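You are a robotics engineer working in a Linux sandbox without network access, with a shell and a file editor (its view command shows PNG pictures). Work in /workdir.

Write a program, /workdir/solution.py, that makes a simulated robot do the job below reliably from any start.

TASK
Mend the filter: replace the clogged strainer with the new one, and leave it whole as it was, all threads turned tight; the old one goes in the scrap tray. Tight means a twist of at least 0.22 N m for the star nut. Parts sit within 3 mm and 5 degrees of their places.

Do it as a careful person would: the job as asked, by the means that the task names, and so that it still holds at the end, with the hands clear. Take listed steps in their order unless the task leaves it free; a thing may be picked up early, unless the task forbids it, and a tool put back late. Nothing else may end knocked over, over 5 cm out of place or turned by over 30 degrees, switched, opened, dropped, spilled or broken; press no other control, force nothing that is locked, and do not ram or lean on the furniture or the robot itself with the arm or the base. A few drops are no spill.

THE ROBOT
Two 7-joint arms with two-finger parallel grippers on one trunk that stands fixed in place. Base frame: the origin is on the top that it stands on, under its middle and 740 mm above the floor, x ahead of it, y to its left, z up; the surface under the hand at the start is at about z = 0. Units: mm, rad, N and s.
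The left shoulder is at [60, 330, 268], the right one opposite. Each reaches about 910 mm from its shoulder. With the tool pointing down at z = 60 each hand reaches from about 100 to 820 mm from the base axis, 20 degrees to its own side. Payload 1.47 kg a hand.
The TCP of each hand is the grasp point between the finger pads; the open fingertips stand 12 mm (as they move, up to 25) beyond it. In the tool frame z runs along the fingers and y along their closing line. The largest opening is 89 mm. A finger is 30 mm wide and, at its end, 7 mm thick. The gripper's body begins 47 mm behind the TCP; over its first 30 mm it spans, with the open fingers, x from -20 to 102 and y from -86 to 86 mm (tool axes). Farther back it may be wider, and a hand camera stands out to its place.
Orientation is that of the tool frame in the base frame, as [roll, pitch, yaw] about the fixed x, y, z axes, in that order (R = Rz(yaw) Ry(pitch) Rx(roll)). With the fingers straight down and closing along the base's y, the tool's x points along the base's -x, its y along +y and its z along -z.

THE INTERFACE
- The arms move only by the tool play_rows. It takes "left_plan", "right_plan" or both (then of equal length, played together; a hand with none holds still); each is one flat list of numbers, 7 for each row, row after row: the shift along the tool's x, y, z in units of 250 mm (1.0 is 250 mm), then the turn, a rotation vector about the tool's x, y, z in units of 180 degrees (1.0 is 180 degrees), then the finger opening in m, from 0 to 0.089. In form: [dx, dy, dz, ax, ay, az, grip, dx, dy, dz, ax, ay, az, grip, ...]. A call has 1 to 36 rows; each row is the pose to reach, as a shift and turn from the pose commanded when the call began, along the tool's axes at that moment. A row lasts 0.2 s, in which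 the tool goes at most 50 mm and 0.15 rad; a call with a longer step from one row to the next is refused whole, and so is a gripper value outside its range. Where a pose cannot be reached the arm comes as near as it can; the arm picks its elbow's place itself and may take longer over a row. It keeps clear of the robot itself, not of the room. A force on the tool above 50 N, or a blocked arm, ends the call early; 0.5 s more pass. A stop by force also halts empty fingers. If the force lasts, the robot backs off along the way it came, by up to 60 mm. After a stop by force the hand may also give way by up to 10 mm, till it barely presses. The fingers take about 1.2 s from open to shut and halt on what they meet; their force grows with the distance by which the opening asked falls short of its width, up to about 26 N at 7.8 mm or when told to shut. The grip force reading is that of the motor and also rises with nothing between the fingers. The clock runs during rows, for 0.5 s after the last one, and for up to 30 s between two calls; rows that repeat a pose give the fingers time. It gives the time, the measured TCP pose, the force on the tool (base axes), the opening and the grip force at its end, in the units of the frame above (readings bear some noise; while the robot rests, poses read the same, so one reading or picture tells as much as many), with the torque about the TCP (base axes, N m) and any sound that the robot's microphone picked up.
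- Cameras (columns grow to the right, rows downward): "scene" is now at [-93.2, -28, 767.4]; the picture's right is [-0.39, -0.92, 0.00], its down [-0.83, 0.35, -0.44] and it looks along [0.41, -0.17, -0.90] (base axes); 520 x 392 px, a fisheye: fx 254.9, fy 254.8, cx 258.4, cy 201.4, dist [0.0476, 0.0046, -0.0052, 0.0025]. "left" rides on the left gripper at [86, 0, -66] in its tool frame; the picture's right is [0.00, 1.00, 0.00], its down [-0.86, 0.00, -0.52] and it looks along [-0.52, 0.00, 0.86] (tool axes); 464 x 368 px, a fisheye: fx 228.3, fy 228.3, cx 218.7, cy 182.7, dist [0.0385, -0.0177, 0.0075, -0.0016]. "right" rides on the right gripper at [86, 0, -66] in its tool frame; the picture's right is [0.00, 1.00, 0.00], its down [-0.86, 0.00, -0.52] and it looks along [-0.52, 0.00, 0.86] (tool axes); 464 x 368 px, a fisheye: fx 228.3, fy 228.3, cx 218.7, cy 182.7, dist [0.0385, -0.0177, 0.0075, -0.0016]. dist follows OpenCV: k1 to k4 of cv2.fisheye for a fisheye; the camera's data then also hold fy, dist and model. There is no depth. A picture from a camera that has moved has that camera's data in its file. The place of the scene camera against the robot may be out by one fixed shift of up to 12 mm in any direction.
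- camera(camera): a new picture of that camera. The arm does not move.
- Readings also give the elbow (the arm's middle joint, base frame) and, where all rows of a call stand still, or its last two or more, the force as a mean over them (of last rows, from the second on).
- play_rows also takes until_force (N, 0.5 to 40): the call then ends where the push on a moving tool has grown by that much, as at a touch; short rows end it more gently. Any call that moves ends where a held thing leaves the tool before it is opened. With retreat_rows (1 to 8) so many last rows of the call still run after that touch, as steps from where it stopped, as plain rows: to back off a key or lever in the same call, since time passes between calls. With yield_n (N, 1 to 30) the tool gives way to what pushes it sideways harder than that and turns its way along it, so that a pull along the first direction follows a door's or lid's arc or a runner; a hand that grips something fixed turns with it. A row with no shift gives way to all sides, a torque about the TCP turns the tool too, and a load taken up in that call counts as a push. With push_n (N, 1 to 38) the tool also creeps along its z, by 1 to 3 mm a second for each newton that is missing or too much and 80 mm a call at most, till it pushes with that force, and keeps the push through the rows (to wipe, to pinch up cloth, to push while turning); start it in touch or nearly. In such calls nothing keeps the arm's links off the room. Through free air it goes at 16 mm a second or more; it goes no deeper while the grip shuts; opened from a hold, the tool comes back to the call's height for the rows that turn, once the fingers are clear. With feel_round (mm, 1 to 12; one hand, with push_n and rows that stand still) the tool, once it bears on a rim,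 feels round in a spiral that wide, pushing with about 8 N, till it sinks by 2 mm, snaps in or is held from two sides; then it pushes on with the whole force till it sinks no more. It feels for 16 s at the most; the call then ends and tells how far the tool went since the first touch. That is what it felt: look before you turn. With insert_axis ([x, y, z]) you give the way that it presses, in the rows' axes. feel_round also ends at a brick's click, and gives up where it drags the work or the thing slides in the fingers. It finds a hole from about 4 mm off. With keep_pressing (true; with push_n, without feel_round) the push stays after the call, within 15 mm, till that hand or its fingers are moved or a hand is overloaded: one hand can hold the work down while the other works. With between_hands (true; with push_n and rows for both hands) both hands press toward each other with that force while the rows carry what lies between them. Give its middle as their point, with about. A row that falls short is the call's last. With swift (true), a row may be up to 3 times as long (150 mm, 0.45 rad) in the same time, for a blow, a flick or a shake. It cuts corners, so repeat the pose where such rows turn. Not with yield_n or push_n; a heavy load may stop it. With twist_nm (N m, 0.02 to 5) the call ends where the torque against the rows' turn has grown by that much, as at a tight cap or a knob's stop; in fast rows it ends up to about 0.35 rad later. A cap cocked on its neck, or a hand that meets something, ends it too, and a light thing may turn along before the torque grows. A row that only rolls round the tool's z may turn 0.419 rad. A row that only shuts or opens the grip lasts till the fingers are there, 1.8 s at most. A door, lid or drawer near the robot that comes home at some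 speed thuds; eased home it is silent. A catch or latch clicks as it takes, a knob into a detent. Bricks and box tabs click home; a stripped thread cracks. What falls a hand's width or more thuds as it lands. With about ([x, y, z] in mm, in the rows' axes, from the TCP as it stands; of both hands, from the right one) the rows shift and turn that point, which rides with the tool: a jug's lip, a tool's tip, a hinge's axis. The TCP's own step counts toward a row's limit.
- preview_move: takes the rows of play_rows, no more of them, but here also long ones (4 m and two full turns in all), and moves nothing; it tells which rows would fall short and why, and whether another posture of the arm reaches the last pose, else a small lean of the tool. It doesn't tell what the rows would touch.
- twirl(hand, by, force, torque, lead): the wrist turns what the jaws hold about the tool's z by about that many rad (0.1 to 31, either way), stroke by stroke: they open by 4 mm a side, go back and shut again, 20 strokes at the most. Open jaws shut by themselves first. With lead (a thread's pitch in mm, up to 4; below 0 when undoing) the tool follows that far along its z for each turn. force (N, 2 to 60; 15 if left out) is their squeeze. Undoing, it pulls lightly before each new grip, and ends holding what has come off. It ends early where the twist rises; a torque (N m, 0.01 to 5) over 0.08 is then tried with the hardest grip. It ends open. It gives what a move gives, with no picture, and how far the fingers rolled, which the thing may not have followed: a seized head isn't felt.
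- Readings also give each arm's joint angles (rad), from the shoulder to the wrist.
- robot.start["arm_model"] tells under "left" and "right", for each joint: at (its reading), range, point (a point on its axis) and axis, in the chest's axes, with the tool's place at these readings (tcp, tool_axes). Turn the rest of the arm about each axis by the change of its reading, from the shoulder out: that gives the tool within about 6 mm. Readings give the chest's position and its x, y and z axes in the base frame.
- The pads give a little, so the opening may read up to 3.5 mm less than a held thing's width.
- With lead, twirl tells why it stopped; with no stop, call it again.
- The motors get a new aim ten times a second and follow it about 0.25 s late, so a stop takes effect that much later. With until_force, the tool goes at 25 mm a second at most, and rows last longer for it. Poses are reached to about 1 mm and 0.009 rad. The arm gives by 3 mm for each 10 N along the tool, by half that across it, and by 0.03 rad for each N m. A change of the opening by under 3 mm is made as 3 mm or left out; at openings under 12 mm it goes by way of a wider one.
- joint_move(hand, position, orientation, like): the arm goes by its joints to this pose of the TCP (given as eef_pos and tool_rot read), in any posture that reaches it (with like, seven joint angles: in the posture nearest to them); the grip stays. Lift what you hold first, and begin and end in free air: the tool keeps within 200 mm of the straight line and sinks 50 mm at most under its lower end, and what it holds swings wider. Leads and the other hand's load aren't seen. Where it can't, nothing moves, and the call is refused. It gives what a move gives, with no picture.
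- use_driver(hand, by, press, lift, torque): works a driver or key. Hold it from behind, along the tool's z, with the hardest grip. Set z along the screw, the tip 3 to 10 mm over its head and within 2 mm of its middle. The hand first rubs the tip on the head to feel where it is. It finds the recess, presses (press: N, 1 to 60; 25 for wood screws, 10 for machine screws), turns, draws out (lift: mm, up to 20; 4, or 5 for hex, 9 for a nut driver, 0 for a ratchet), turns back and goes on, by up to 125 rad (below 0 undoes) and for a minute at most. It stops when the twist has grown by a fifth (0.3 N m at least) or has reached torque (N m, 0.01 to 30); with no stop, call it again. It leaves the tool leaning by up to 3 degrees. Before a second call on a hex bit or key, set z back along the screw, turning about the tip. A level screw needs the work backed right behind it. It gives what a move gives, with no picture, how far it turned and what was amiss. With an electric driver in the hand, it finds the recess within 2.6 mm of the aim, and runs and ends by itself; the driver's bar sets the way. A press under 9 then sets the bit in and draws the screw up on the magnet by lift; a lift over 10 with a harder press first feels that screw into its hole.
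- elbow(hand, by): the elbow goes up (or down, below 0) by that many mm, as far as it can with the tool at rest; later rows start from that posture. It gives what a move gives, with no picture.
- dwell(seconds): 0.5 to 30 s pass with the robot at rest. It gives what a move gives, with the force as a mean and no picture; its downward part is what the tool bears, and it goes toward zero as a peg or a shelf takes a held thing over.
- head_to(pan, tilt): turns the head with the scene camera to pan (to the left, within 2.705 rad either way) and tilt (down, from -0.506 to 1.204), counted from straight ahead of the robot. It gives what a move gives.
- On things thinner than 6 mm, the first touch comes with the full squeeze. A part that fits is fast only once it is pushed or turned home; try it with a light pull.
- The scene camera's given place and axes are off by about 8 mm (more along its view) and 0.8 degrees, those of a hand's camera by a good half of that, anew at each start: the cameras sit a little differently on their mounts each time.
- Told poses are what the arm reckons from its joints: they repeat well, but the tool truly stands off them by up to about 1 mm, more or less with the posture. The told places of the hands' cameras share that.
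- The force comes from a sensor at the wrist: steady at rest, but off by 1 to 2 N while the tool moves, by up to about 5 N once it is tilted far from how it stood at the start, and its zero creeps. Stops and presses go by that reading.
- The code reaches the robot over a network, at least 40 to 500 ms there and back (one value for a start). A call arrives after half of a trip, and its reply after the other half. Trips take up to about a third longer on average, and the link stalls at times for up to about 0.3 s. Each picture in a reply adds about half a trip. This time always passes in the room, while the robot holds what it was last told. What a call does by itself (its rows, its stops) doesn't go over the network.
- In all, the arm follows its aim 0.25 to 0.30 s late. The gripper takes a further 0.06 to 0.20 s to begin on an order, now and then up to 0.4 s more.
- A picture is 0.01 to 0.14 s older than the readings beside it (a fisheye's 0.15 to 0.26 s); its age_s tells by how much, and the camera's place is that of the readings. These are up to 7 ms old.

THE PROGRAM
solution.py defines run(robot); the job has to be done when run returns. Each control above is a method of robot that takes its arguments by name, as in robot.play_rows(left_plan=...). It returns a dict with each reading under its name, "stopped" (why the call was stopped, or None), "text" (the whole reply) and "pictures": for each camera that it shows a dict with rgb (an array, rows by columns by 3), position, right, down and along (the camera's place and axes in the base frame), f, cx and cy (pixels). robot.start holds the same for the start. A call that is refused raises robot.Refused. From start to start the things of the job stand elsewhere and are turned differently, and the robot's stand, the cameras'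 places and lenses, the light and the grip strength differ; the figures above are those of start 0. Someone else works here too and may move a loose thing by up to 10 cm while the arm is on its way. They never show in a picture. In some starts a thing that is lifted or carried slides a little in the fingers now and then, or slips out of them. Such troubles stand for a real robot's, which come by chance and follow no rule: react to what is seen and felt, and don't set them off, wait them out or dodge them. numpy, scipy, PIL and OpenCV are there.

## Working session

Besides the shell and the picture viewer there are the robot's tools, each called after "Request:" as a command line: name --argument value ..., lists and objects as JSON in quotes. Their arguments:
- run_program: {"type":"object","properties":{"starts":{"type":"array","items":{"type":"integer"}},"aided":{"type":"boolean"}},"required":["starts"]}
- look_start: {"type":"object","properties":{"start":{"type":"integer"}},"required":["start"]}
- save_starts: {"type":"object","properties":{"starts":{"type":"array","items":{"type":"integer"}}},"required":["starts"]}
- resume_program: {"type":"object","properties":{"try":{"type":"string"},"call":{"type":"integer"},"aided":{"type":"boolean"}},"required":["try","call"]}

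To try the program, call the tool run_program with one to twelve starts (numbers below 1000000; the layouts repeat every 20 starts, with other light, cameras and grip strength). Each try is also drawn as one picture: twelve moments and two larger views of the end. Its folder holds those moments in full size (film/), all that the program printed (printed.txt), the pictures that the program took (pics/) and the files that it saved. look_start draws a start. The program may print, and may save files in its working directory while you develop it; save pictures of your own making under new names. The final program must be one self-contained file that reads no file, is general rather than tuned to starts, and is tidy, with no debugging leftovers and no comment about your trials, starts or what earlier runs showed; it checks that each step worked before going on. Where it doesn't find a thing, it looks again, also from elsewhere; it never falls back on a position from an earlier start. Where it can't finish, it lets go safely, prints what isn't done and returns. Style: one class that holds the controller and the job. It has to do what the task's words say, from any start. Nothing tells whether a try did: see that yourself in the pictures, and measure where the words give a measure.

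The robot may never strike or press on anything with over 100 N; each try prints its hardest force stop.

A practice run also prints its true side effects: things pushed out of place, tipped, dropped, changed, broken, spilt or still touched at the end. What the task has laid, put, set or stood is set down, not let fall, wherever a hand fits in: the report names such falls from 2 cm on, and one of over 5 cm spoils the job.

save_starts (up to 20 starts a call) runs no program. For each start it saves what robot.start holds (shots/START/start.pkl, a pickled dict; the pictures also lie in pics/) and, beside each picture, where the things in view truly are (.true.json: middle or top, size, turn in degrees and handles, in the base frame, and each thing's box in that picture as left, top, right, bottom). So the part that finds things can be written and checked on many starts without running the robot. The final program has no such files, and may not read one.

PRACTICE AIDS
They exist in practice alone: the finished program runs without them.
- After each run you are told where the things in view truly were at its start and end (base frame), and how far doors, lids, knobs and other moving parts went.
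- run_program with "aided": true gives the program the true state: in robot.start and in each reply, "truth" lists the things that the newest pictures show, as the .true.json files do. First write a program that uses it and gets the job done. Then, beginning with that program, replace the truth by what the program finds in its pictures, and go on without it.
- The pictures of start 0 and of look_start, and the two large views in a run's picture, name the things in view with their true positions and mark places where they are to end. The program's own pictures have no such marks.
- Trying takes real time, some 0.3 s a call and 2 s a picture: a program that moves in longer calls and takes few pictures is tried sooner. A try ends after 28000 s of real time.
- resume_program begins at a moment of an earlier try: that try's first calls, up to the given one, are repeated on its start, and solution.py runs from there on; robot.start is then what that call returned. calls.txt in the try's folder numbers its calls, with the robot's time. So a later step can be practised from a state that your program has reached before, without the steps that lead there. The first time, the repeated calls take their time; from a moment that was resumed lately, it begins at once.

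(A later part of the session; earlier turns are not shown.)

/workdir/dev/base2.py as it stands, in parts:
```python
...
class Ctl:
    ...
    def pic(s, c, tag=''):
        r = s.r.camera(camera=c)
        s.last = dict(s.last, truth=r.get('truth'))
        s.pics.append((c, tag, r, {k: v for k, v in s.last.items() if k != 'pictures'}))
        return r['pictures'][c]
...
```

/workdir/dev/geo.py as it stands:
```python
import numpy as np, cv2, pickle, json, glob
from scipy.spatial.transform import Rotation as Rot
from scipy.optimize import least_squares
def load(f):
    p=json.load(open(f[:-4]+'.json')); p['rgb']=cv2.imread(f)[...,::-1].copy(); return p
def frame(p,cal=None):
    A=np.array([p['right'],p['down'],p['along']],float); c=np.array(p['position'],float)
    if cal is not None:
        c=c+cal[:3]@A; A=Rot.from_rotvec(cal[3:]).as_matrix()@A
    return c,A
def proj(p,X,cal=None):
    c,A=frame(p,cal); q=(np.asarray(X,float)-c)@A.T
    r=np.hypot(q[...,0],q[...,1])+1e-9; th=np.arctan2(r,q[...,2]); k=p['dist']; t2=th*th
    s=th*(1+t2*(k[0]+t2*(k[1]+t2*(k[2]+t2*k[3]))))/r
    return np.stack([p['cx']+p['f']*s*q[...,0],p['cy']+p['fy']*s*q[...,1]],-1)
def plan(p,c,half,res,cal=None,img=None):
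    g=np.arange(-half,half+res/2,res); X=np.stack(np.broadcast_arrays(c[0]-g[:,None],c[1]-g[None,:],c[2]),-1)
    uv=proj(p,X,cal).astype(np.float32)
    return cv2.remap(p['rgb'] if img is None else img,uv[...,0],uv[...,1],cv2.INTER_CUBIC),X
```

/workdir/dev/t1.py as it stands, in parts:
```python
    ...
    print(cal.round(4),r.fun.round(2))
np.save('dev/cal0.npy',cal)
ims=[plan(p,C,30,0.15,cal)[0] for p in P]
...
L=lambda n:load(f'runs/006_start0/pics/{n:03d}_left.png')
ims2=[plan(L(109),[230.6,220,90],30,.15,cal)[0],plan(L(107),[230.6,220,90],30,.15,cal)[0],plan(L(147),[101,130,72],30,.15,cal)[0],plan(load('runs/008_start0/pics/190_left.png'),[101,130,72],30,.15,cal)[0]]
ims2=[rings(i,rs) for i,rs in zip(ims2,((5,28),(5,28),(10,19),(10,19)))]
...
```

View /workdir/my/m1.png

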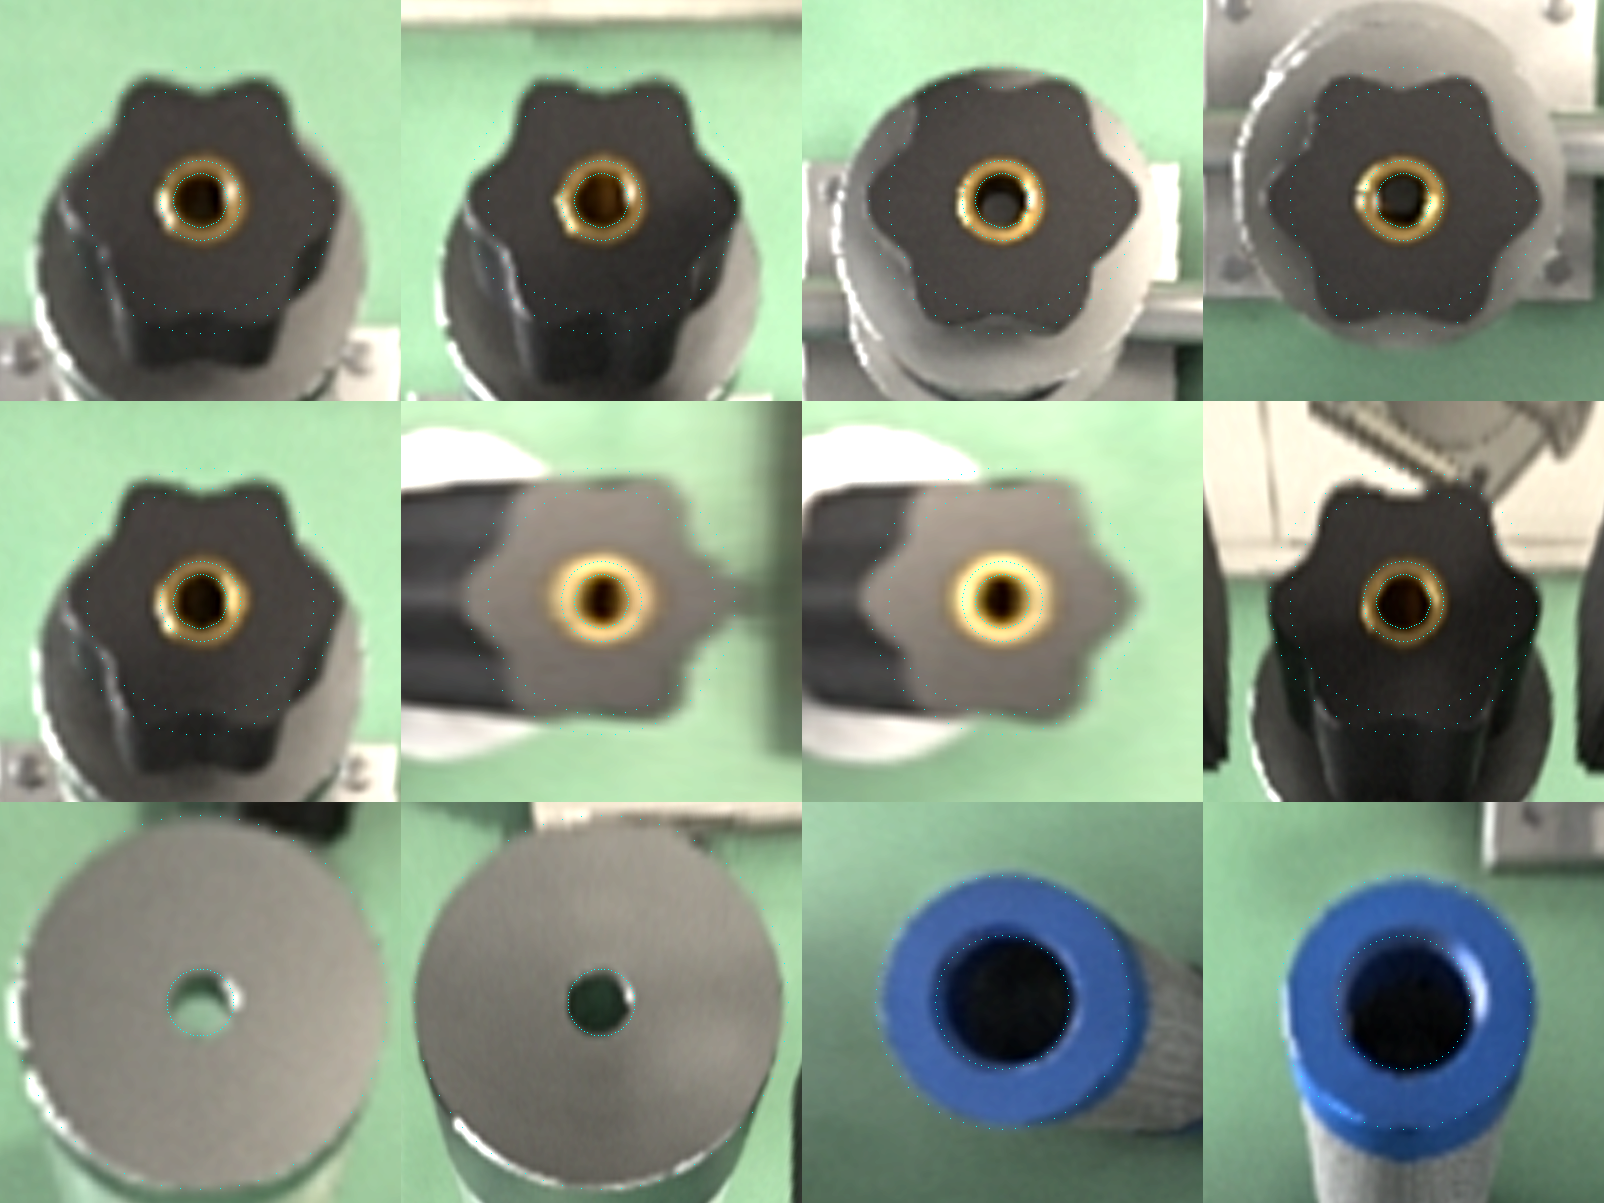

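View /workdir/runs/006_start0/film.png

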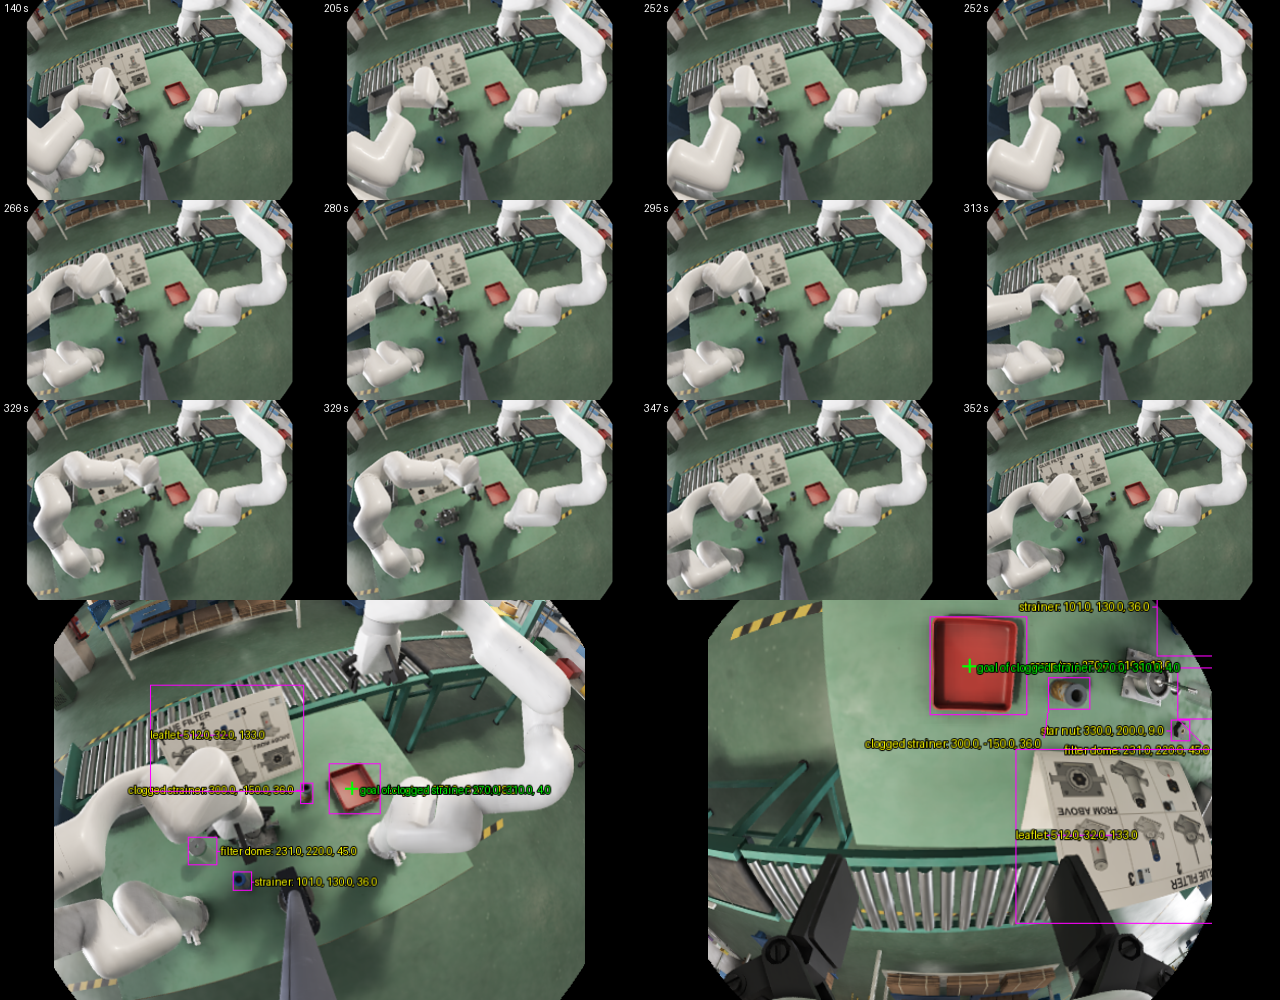

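```bash
cd /workdir; cat > dev/t2.py <<'EOF'
import sys; sys.path.insert(0,'dev')
from geo import *
cal=np.load('dev/cal0.npy')
def side(f,c,zr,w,res=0.2,r0=0):
    p=load(f); e,_=frame(p,cal); u=e-np.array([c[0],c[1],e[2]]); u/=np.linalg.norm(u); v=np.cross([0,0,1],u)
    z=np.arange(zr[1],zr[0],-res); s=np.arange(-w,w,res)
    X=np.array([c[0],c[1],0])+s[None,:,None]*v+z[:,None,None]*np.array([0,0,1.])+(np.sqrt(np.clip(r0**2-s**2,0,None)))[None,:,None]*u
    uv=proj(p,X,cal).astype(np.float32); im=np.clip(cv2.remap(p['rgb'],uv[...,0],uv[...,1],cv2.INTER_CUBIC)*1.5,0,255).astype(np.uint8)
    for zz in range(int(np.ceil(zr[0]/10)*10),zr[1],10):
        y=int((zr[1]-zz)/res); im[min(y,len(im)-1),::6]=(0,255,255); cv2.putText(im,str(zz),(2,y),0,0.4,(255,255,0),1)
    for ss in range(-30,31,10):
        if abs(ss)<w: im[::6,int((ss+w)/res)]=(255,0,255)
    return im
R='runs/006_start0/pics/%03d_left.png'
a=[side('runs/003_start0/pics/032_left.png',(240,50),(0,160),40,r0=18),side('runs/003_start0/pics/032_left.png',(240,50),(0,160),40,r0=28),side(R%107,(230.6,220),(-10,150),40,r0=28),side('runs/008_start0/pics/190_left.png',(101,130),(-10,150),30,r0=19),side(R%149,(240,50),(-10,150),45,r0=36)]
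cv2.imwrite('my/m1.png',np.hstack(a)[...,::-1])
p=load(R%140); b=plan(p,[240,50,6],95,.3,cal)[0]; b2=plan(p,[240,50,48],95,.3,cal)[0]
for im in (b,b2):
    for k in range(-90,91,10): im[int((k+95)/.3),::8]=(0,255,255); im[::8,int((k+95)/.3)]=(0,255,255)
cv2.imwrite('my/m2.png',np.hstack([b,b2])[...,::-1])
for i in range(20):
    s=pickle.load(open(f'shots/{i}/start.pkl','rb')); o=[]
    for c in ('scene','left','right'):
        L=np.log(cv2.GaussianBlur(s['pictures'][c]['rgb'].astype(np.float32),(0,0),1)+12); g=L[...,1]-(L[...,0]+L[...,2])/2; w=L[...,0]-L[...,2]
        m=g>0.12; lum=np.exp(L.mean(-1))-12; n=(g<np.median(g[m])*.45)&(lum>np.median(lum[m]))
        o.append('%.2f %5.2f %3d n %5.2f %5.2f'%(np.median(g[m]),np.median(w[m]),np.median(lum[m]),np.median(g[n]),np.median(w[n])))
    print(i,' | '.join(o))
EOF
python3 dev/t2.py
```

```text
0 0.19 -0.03  95 n  0.01  0.01 | 0.20 -0.01 114 n  0.02  0.07 | 0.18  0.05 121 n  0.01  0.16
1 0.19  0.01  67 n  0.02  0.07 | 0.21  0.03  95 n  0.03  0.15 | 0.22 -0.02  96 n  0.03  0.04
2 0.19  0.02 125 n  0.01  0.04 | 0.22  0.02 114 n  0.03  0.12 | 0.21  0.05 107 n  0.02  0.12
3 0.18 -0.14 113 n  0.00 -0.06 | 0.19 -0.05 124 n  0.01  0.06 | 0.17 -0.04 143 n  0.01  0.08
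4 0.19  0.03 106 n  0.02  0.06 | 0.20  0.05 120 n  0.02  0.13 | 0.19 -0.12 153 n  0.04 -0.04
5 0.18  0.11  83 n  0.01  0.14 | 0.21  0.01  87 n  0.02  0.09 | 0.19  0.03 133 n  0.01  0.14
6 0.20 -0.03 105 n  0.04  0.01 | 0.22  0.14 129 n  0.05  0.22 | 0.19 -0.05 143 n  0.04  0.04
7 0.19  0.05  84 n  0.02  0.09 | 0.21 -0.00 175 n  0.01  0.01 | 0.21  0.06 115 n  0.04  0.12
8 0.17  0.08 108 n -0.01  0.08 | 0.19  0.01 139 n  0.02  0.10 | 0.18  0.04 166 n  0.03  0.12
9 0.20  0.04 104 n  0.02  0.07 | 0.20  0.04 130 n  0.03  0.14 | 0.18  0.08 135 n  0.02  0.18
10 0.21  0.05  77 n  0.03  0.12 | 0.25  0.10  73 n  0.07  0.18 | 0.21 -0.03  93 n  0.02  0.05
11 0.18 -0.02  98 n -0.00  0.01 | 0.22  0.04 112 n  0.05  0.14 | 0.18  0.02 136 n  0.03  0.12
12 0.18  0.07 110 n -0.00  0.08 | 0.19  0.04 135 n  0.01  0.14 | 0.18  0.04 143 n  0.02  0.13
13 0.19 -0.06  92 n  0.01 -0.02 | 0.21 -0.09 147 n  0.04  0.03 | 0.18 -0.02 158 n  0.02  0.09
14 0.20  0.06 106 n  0.02  0.06 | 0.19  0.07 132 n  0.02  0.16 | 0.17 -0.00 153 n  0.02  0.09
15 0.20 -0.03  82 n  0.02  0.03 | 0.23  0.05 106 n  0.04  0.16 | 0.23  0.10  99 n  0.04  0.20
16 0.20  0.05  69 n  0.03  0.12 | 0.23  0.08  83 n  0.04  0.18 | 0.23  0.03  70 n  0.05  0.11
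17 0.19  0.13 101 n  0.02  0.15 | 0.23  0.03 112 n  0.04  0.10 | 0.21  0.14 139 n  0.02  0.19
18 0.19  0.01 136 n  0.00  0.01 | 0.19 -0.01 122 n  0.02  0.10 | 0.20 -0.06 122 n  0.03 -0.01
19 0.18  0.05  88 n  0.01  0.08 | 0.19  0.11 127 n  0.01  0.21 | 0.17  0.06 135 n  0.01  0.14
```

View /workdir/my/m1.png

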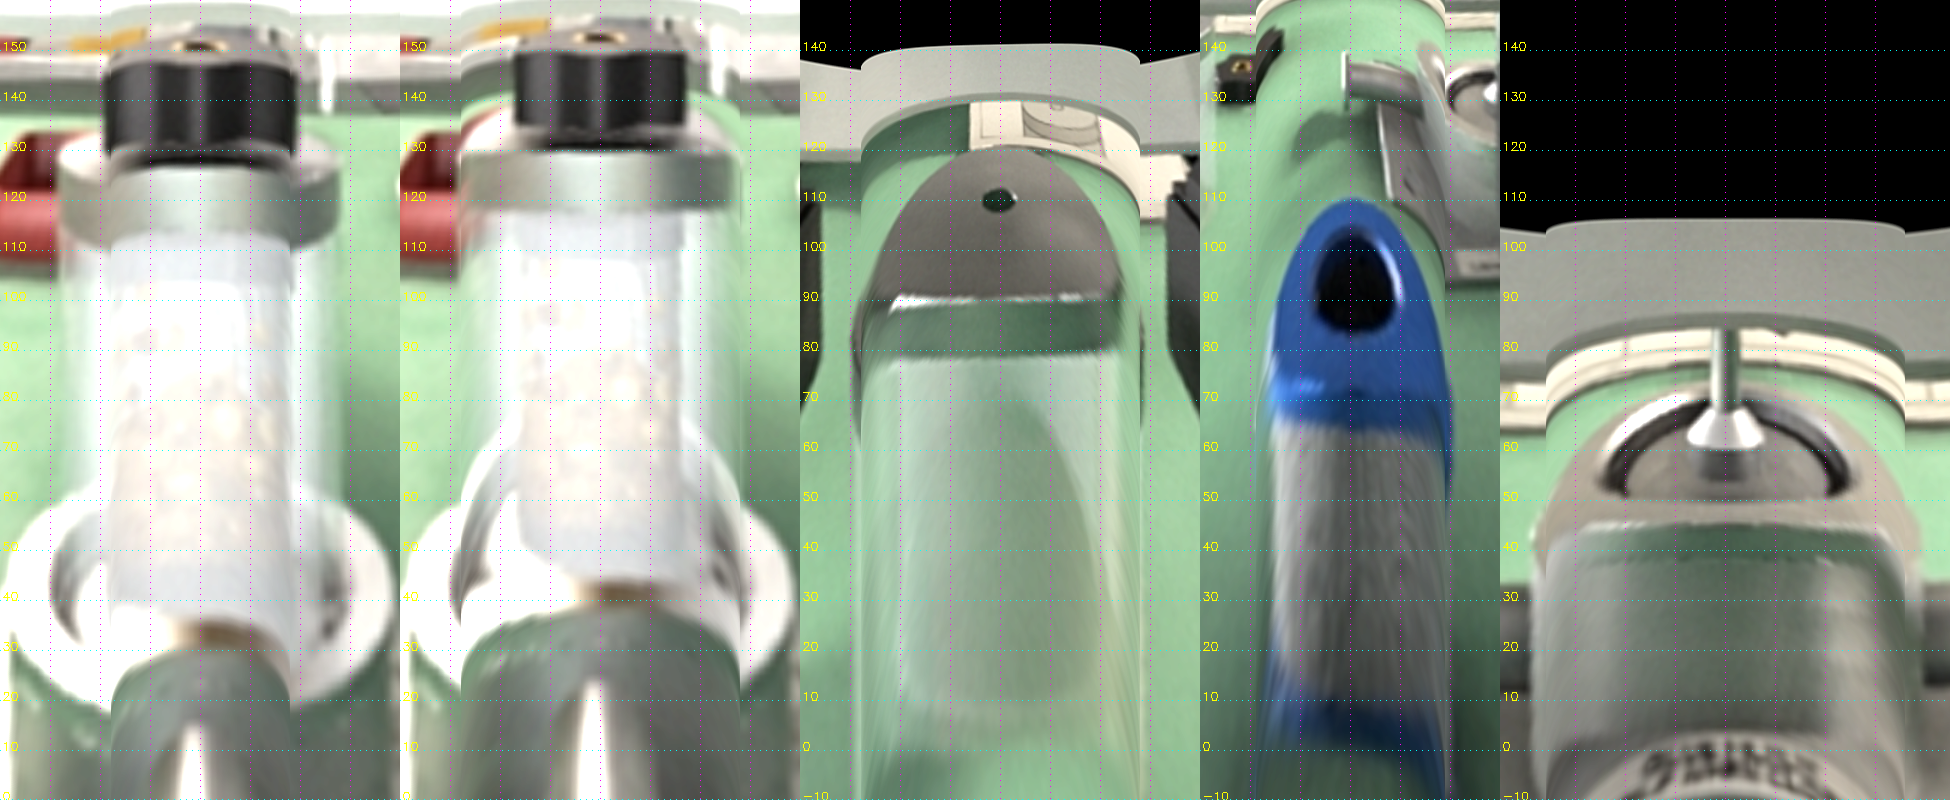

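View /workdir/my/m2.png

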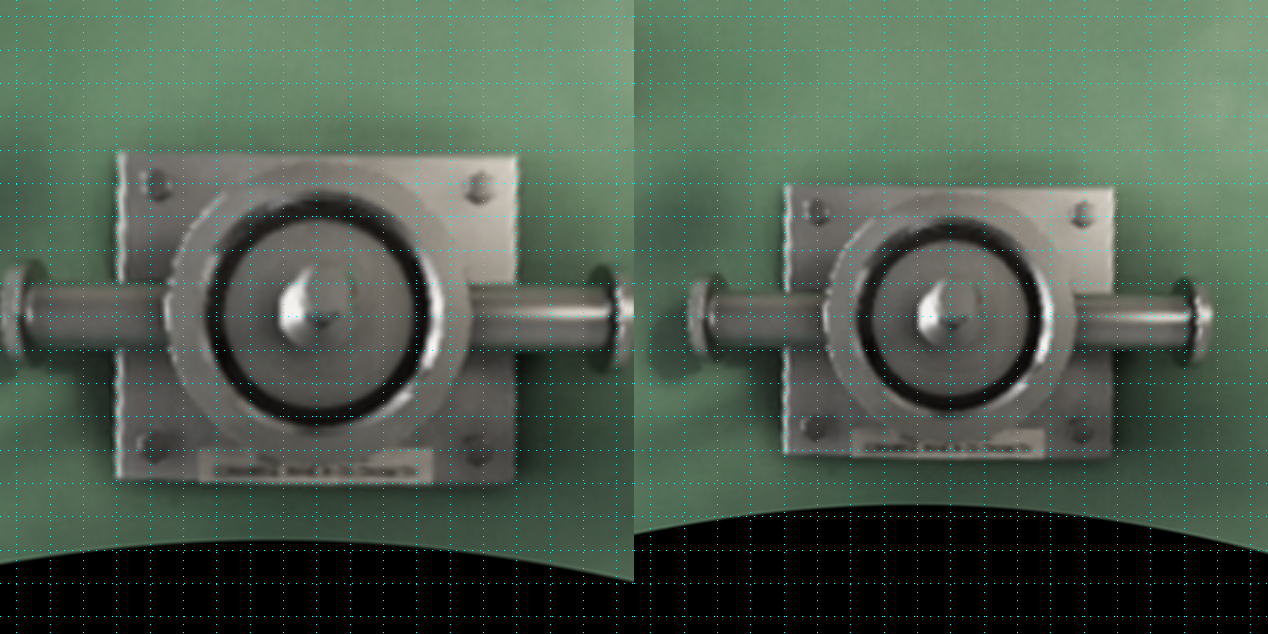

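```bash
cd /workdir; ls; ls dev my runs 2>/dev/null | head -100; cat dev/base2.py; cat dev/geo.py; cat dev/mont.py
```

```text
dev
my
pics
runs
shots
solution.py
start0
dev:
base.py
base2.py
cal0.npy
e1.py
e10.py
e2.py
e3.py
e4.py
e5.py
e6.py
e7.py
e8.py
e9.py
geo.py
mont.py
t1.py
t2.py

my:
m1.png
m2.png
scenes0.png
scenes1.png
z.png

runs:
002_start1
003_start0
004_start0
005_start0
006_start0
007_start0
008_start0
009_start0
010_start0
011_start0
012_start0
013_start0
import numpy as np, cv2, pickle, json
from scipy.spatial.transform import Rotation as Rot
DOWN = Rot.from_matrix(np.diag([-1., 1, -1]))
def down(yaw=0.0, pitch=0.0):
    return Rot.from_euler('z', yaw) * Rot.from_euler('y', -pitch) * DOWN
class Ctl:
    def __init__(s, robot):
        s.r = robot; s.last = robot.start
        s.grip = {h: s.last[h + '_finger_gap'] if s.last[h + '_grasp_force'] < 5 else 0 for h in ('left', 'right')}
        s.pics = []
        s.aim = {h: s.pose(h) for h in ('left', 'right')}
    def pose(s, h):
        return np.array(s.last[h + '_eef_pos'], float), Rot.from_euler('xyz', s.last[h + '_tool_rot'])
    def show(s, h, tag='', q=False):
        l = s.last
        print(tag, 't', l['t'], l[h + '_eef_pos'], l[h + '_tool_rot'], 'F', l.get(h + '_mean force', l[h + '_force']), 'T', l[h + '_torque'], 'gap', l[h + '_finger_gap'], l[h + '_grasp_force'], l[h + '_joint angles'] if q else '', (l['stopped'] or '')[:70])
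    def extra(s):
        print('   >>', s.last['text'].split('head pan')[1].split('\n', 1)[1:])
    def play(s, h, rows, **kw):
        plan = []
        for d, rv, g in rows:
            plan += list(np.array(d) / 250) + list(np.array(rv) / np.pi) + [g / 1000]
        s.last = s.r.play_rows(**{h + '_plan': [float(x) for x in plan]}, **kw)
        return s.last
    def move(s, h, p=None, R=None, grip=None, step=45, rstep=0.14, hold=0, **kw):
        if grip is not None: s.grip[h] = grip
        p = s.aim[h][0] if p is None else np.array(p, float)
        R = s.aim[h][1] if R is None else R
        for _ in range(4):
            p0, R0 = s.aim[h]
            d = R0.inv().apply(p - p0); rv = (R0.inv() * R).as_rotvec()
            n = max(1, int(np.ceil(max(np.linalg.norm(d) / step, np.linalg.norm(rv) / rstep))))
            m = min(n, 36 - hold)
            s.play(h, [(d * i / n, rv * i / n, s.grip[h]) for i in list(range(1, m + 1)) + [m] * hold], **kw)
            f = m / n
            if s.last['stopped']:
                pm, Rm = s.pose(h)
                f = (pm - p0) @ (p - p0) / (d @ d) if d @ d > 1 else (R0.inv() * Rm).as_rotvec() @ rv / max(rv @ rv, 1e-9)
            s.aim[h] = (p0 + (p - p0) * f, R0 * Rot.from_rotvec(rv * f))
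            if m == n or s.last['stopped']: break
        return s.last
    def shift(s, h, d, **kw):
        return s.move(h, s.aim[h][0] + d, **kw)
    def roll(s, h, a, **kw):
        return s.move(h, None, Rot.from_euler('z', a) * s.aim[h][1], **kw)
    def settle(s, h, p, R, n=4, verbose=False):
        for i in range(n):
            s.move(h, p, R)
            p0, R0 = s.pose(h)
            e, a = p0 - p, (R0 * R.inv()).as_rotvec()
            if verbose: print('   settle', i, e.round(2), (a * 1000).round(1))
            if np.linalg.norm(e[:2]) < 0.3 and np.linalg.norm(a[:2]) < 0.003 and not verbose: break
    def pic(s, c, tag=''):
        r = s.r.camera(camera=c)
        s.last = dict(s.last, truth=r.get('truth'))
        s.pics.append((c, tag, r, {k: v for k, v in s.last.items() if k != 'pictures'}))
        return r['pictures'][c]
    def save(s):
        pickle.dump(s.pics, open('pics.pkl', 'wb'))
    def tr(s, *names):
        t = {t['name']: t for t in s.last['truth']}
        print('   truth', [(n, t[n]['centre'], t[n]['yaw'], t[n]['tilt']) for n in names if n in t])
    def preview(s, h, wps):
        p0, R0 = s.pose(h); plan = []
        for p, R in wps:
            plan += list(R0.inv().apply(np.array(p) - p0) / 250) + list((R0.inv() * R).as_rotvec() / np.pi) + [0.07]
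        return s.r.preview_move(**{h + '_plan': [float(x) for x in plan]})
import numpy as np, cv2, pickle, json, glob
from scipy.spatial.transform import Rotation as Rot
from scipy.optimize import least_squares
def load(f):
    p=json.load(open(f[:-4]+'.json')); p['rgb']=cv2.imread(f)[...,::-1].copy(); return p
def frame(p,cal=None):
    A=np.array([p['right'],p['down'],p['along']],float); c=np.array(p['position'],float)
    if cal is not None:
        c=c+cal[:3]@A; A=Rot.from_rotvec(cal[3:]).as_matrix()@A
    return c,A
def proj(p,X,cal=None):
    c,A=frame(p,cal); q=(np.asarray(X,float)-c)@A.T
    r=np.hypot(q[...,0],q[...,1])+1e-9; th=np.arctan2(r,q[...,2]); k=p['dist']; t2=th*th
    s=th*(1+t2*(k[0]+t2*(k[1]+t2*(k[2]+t2*k[3]))))/r
    return np.stack([p['cx']+p['f']*s*q[...,0],p['cy']+p['fy']*s*q[...,1]],-1)
def plan(p,c,half,res,cal=None,img=None):
    g=np.arange(-half,half+res/2,res); X=np.stack(np.broadcast_arrays(c[0]-g[:,None],c[1]-g[None,:],c[2]),-1)
    uv=proj(p,X,cal).astype(np.float32)
    return cv2.remap(p['rgb'] if img is None else img,uv[...,0],uv[...,1],cv2.INTER_CUBIC),X
import sys,cv2,numpy as np,glob
def mont(files,out,cols=3,scale=1.0,rot=False):
    ims=[]
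    for f in files:
        im=cv2.imread(f)
        if rot: im=im[::-1,::-1].copy()
        im=cv2.resize(im,None,fx=scale,fy=scale,interpolation=cv2.INTER_CUBIC)
        cv2.putText(im,f.split('/')[-1][:-4],(5,15),0,0.5,(0,255,255),1)
        ims.append(im)
    H=max(i.shape[0] for i in ims);W=max(i.shape[1] for i in ims)
    ims=[cv2.copyMakeBorder(i,0,H-i.shape[0],0,W-i.shape[1],0) for i in ims]
    while len(ims)%cols: ims.append(ims[0]*0)
    cv2.imwrite(out,np.vstack([np.hstack(ims[r:r+cols]) for r in range(0,len(ims),cols)]))
if __name__=='__main__':
    mont(sys.argv[5:],sys.argv[1],int(sys.argv[2]),float(sys.argv[3]),sys.argv[4]=='r')
```

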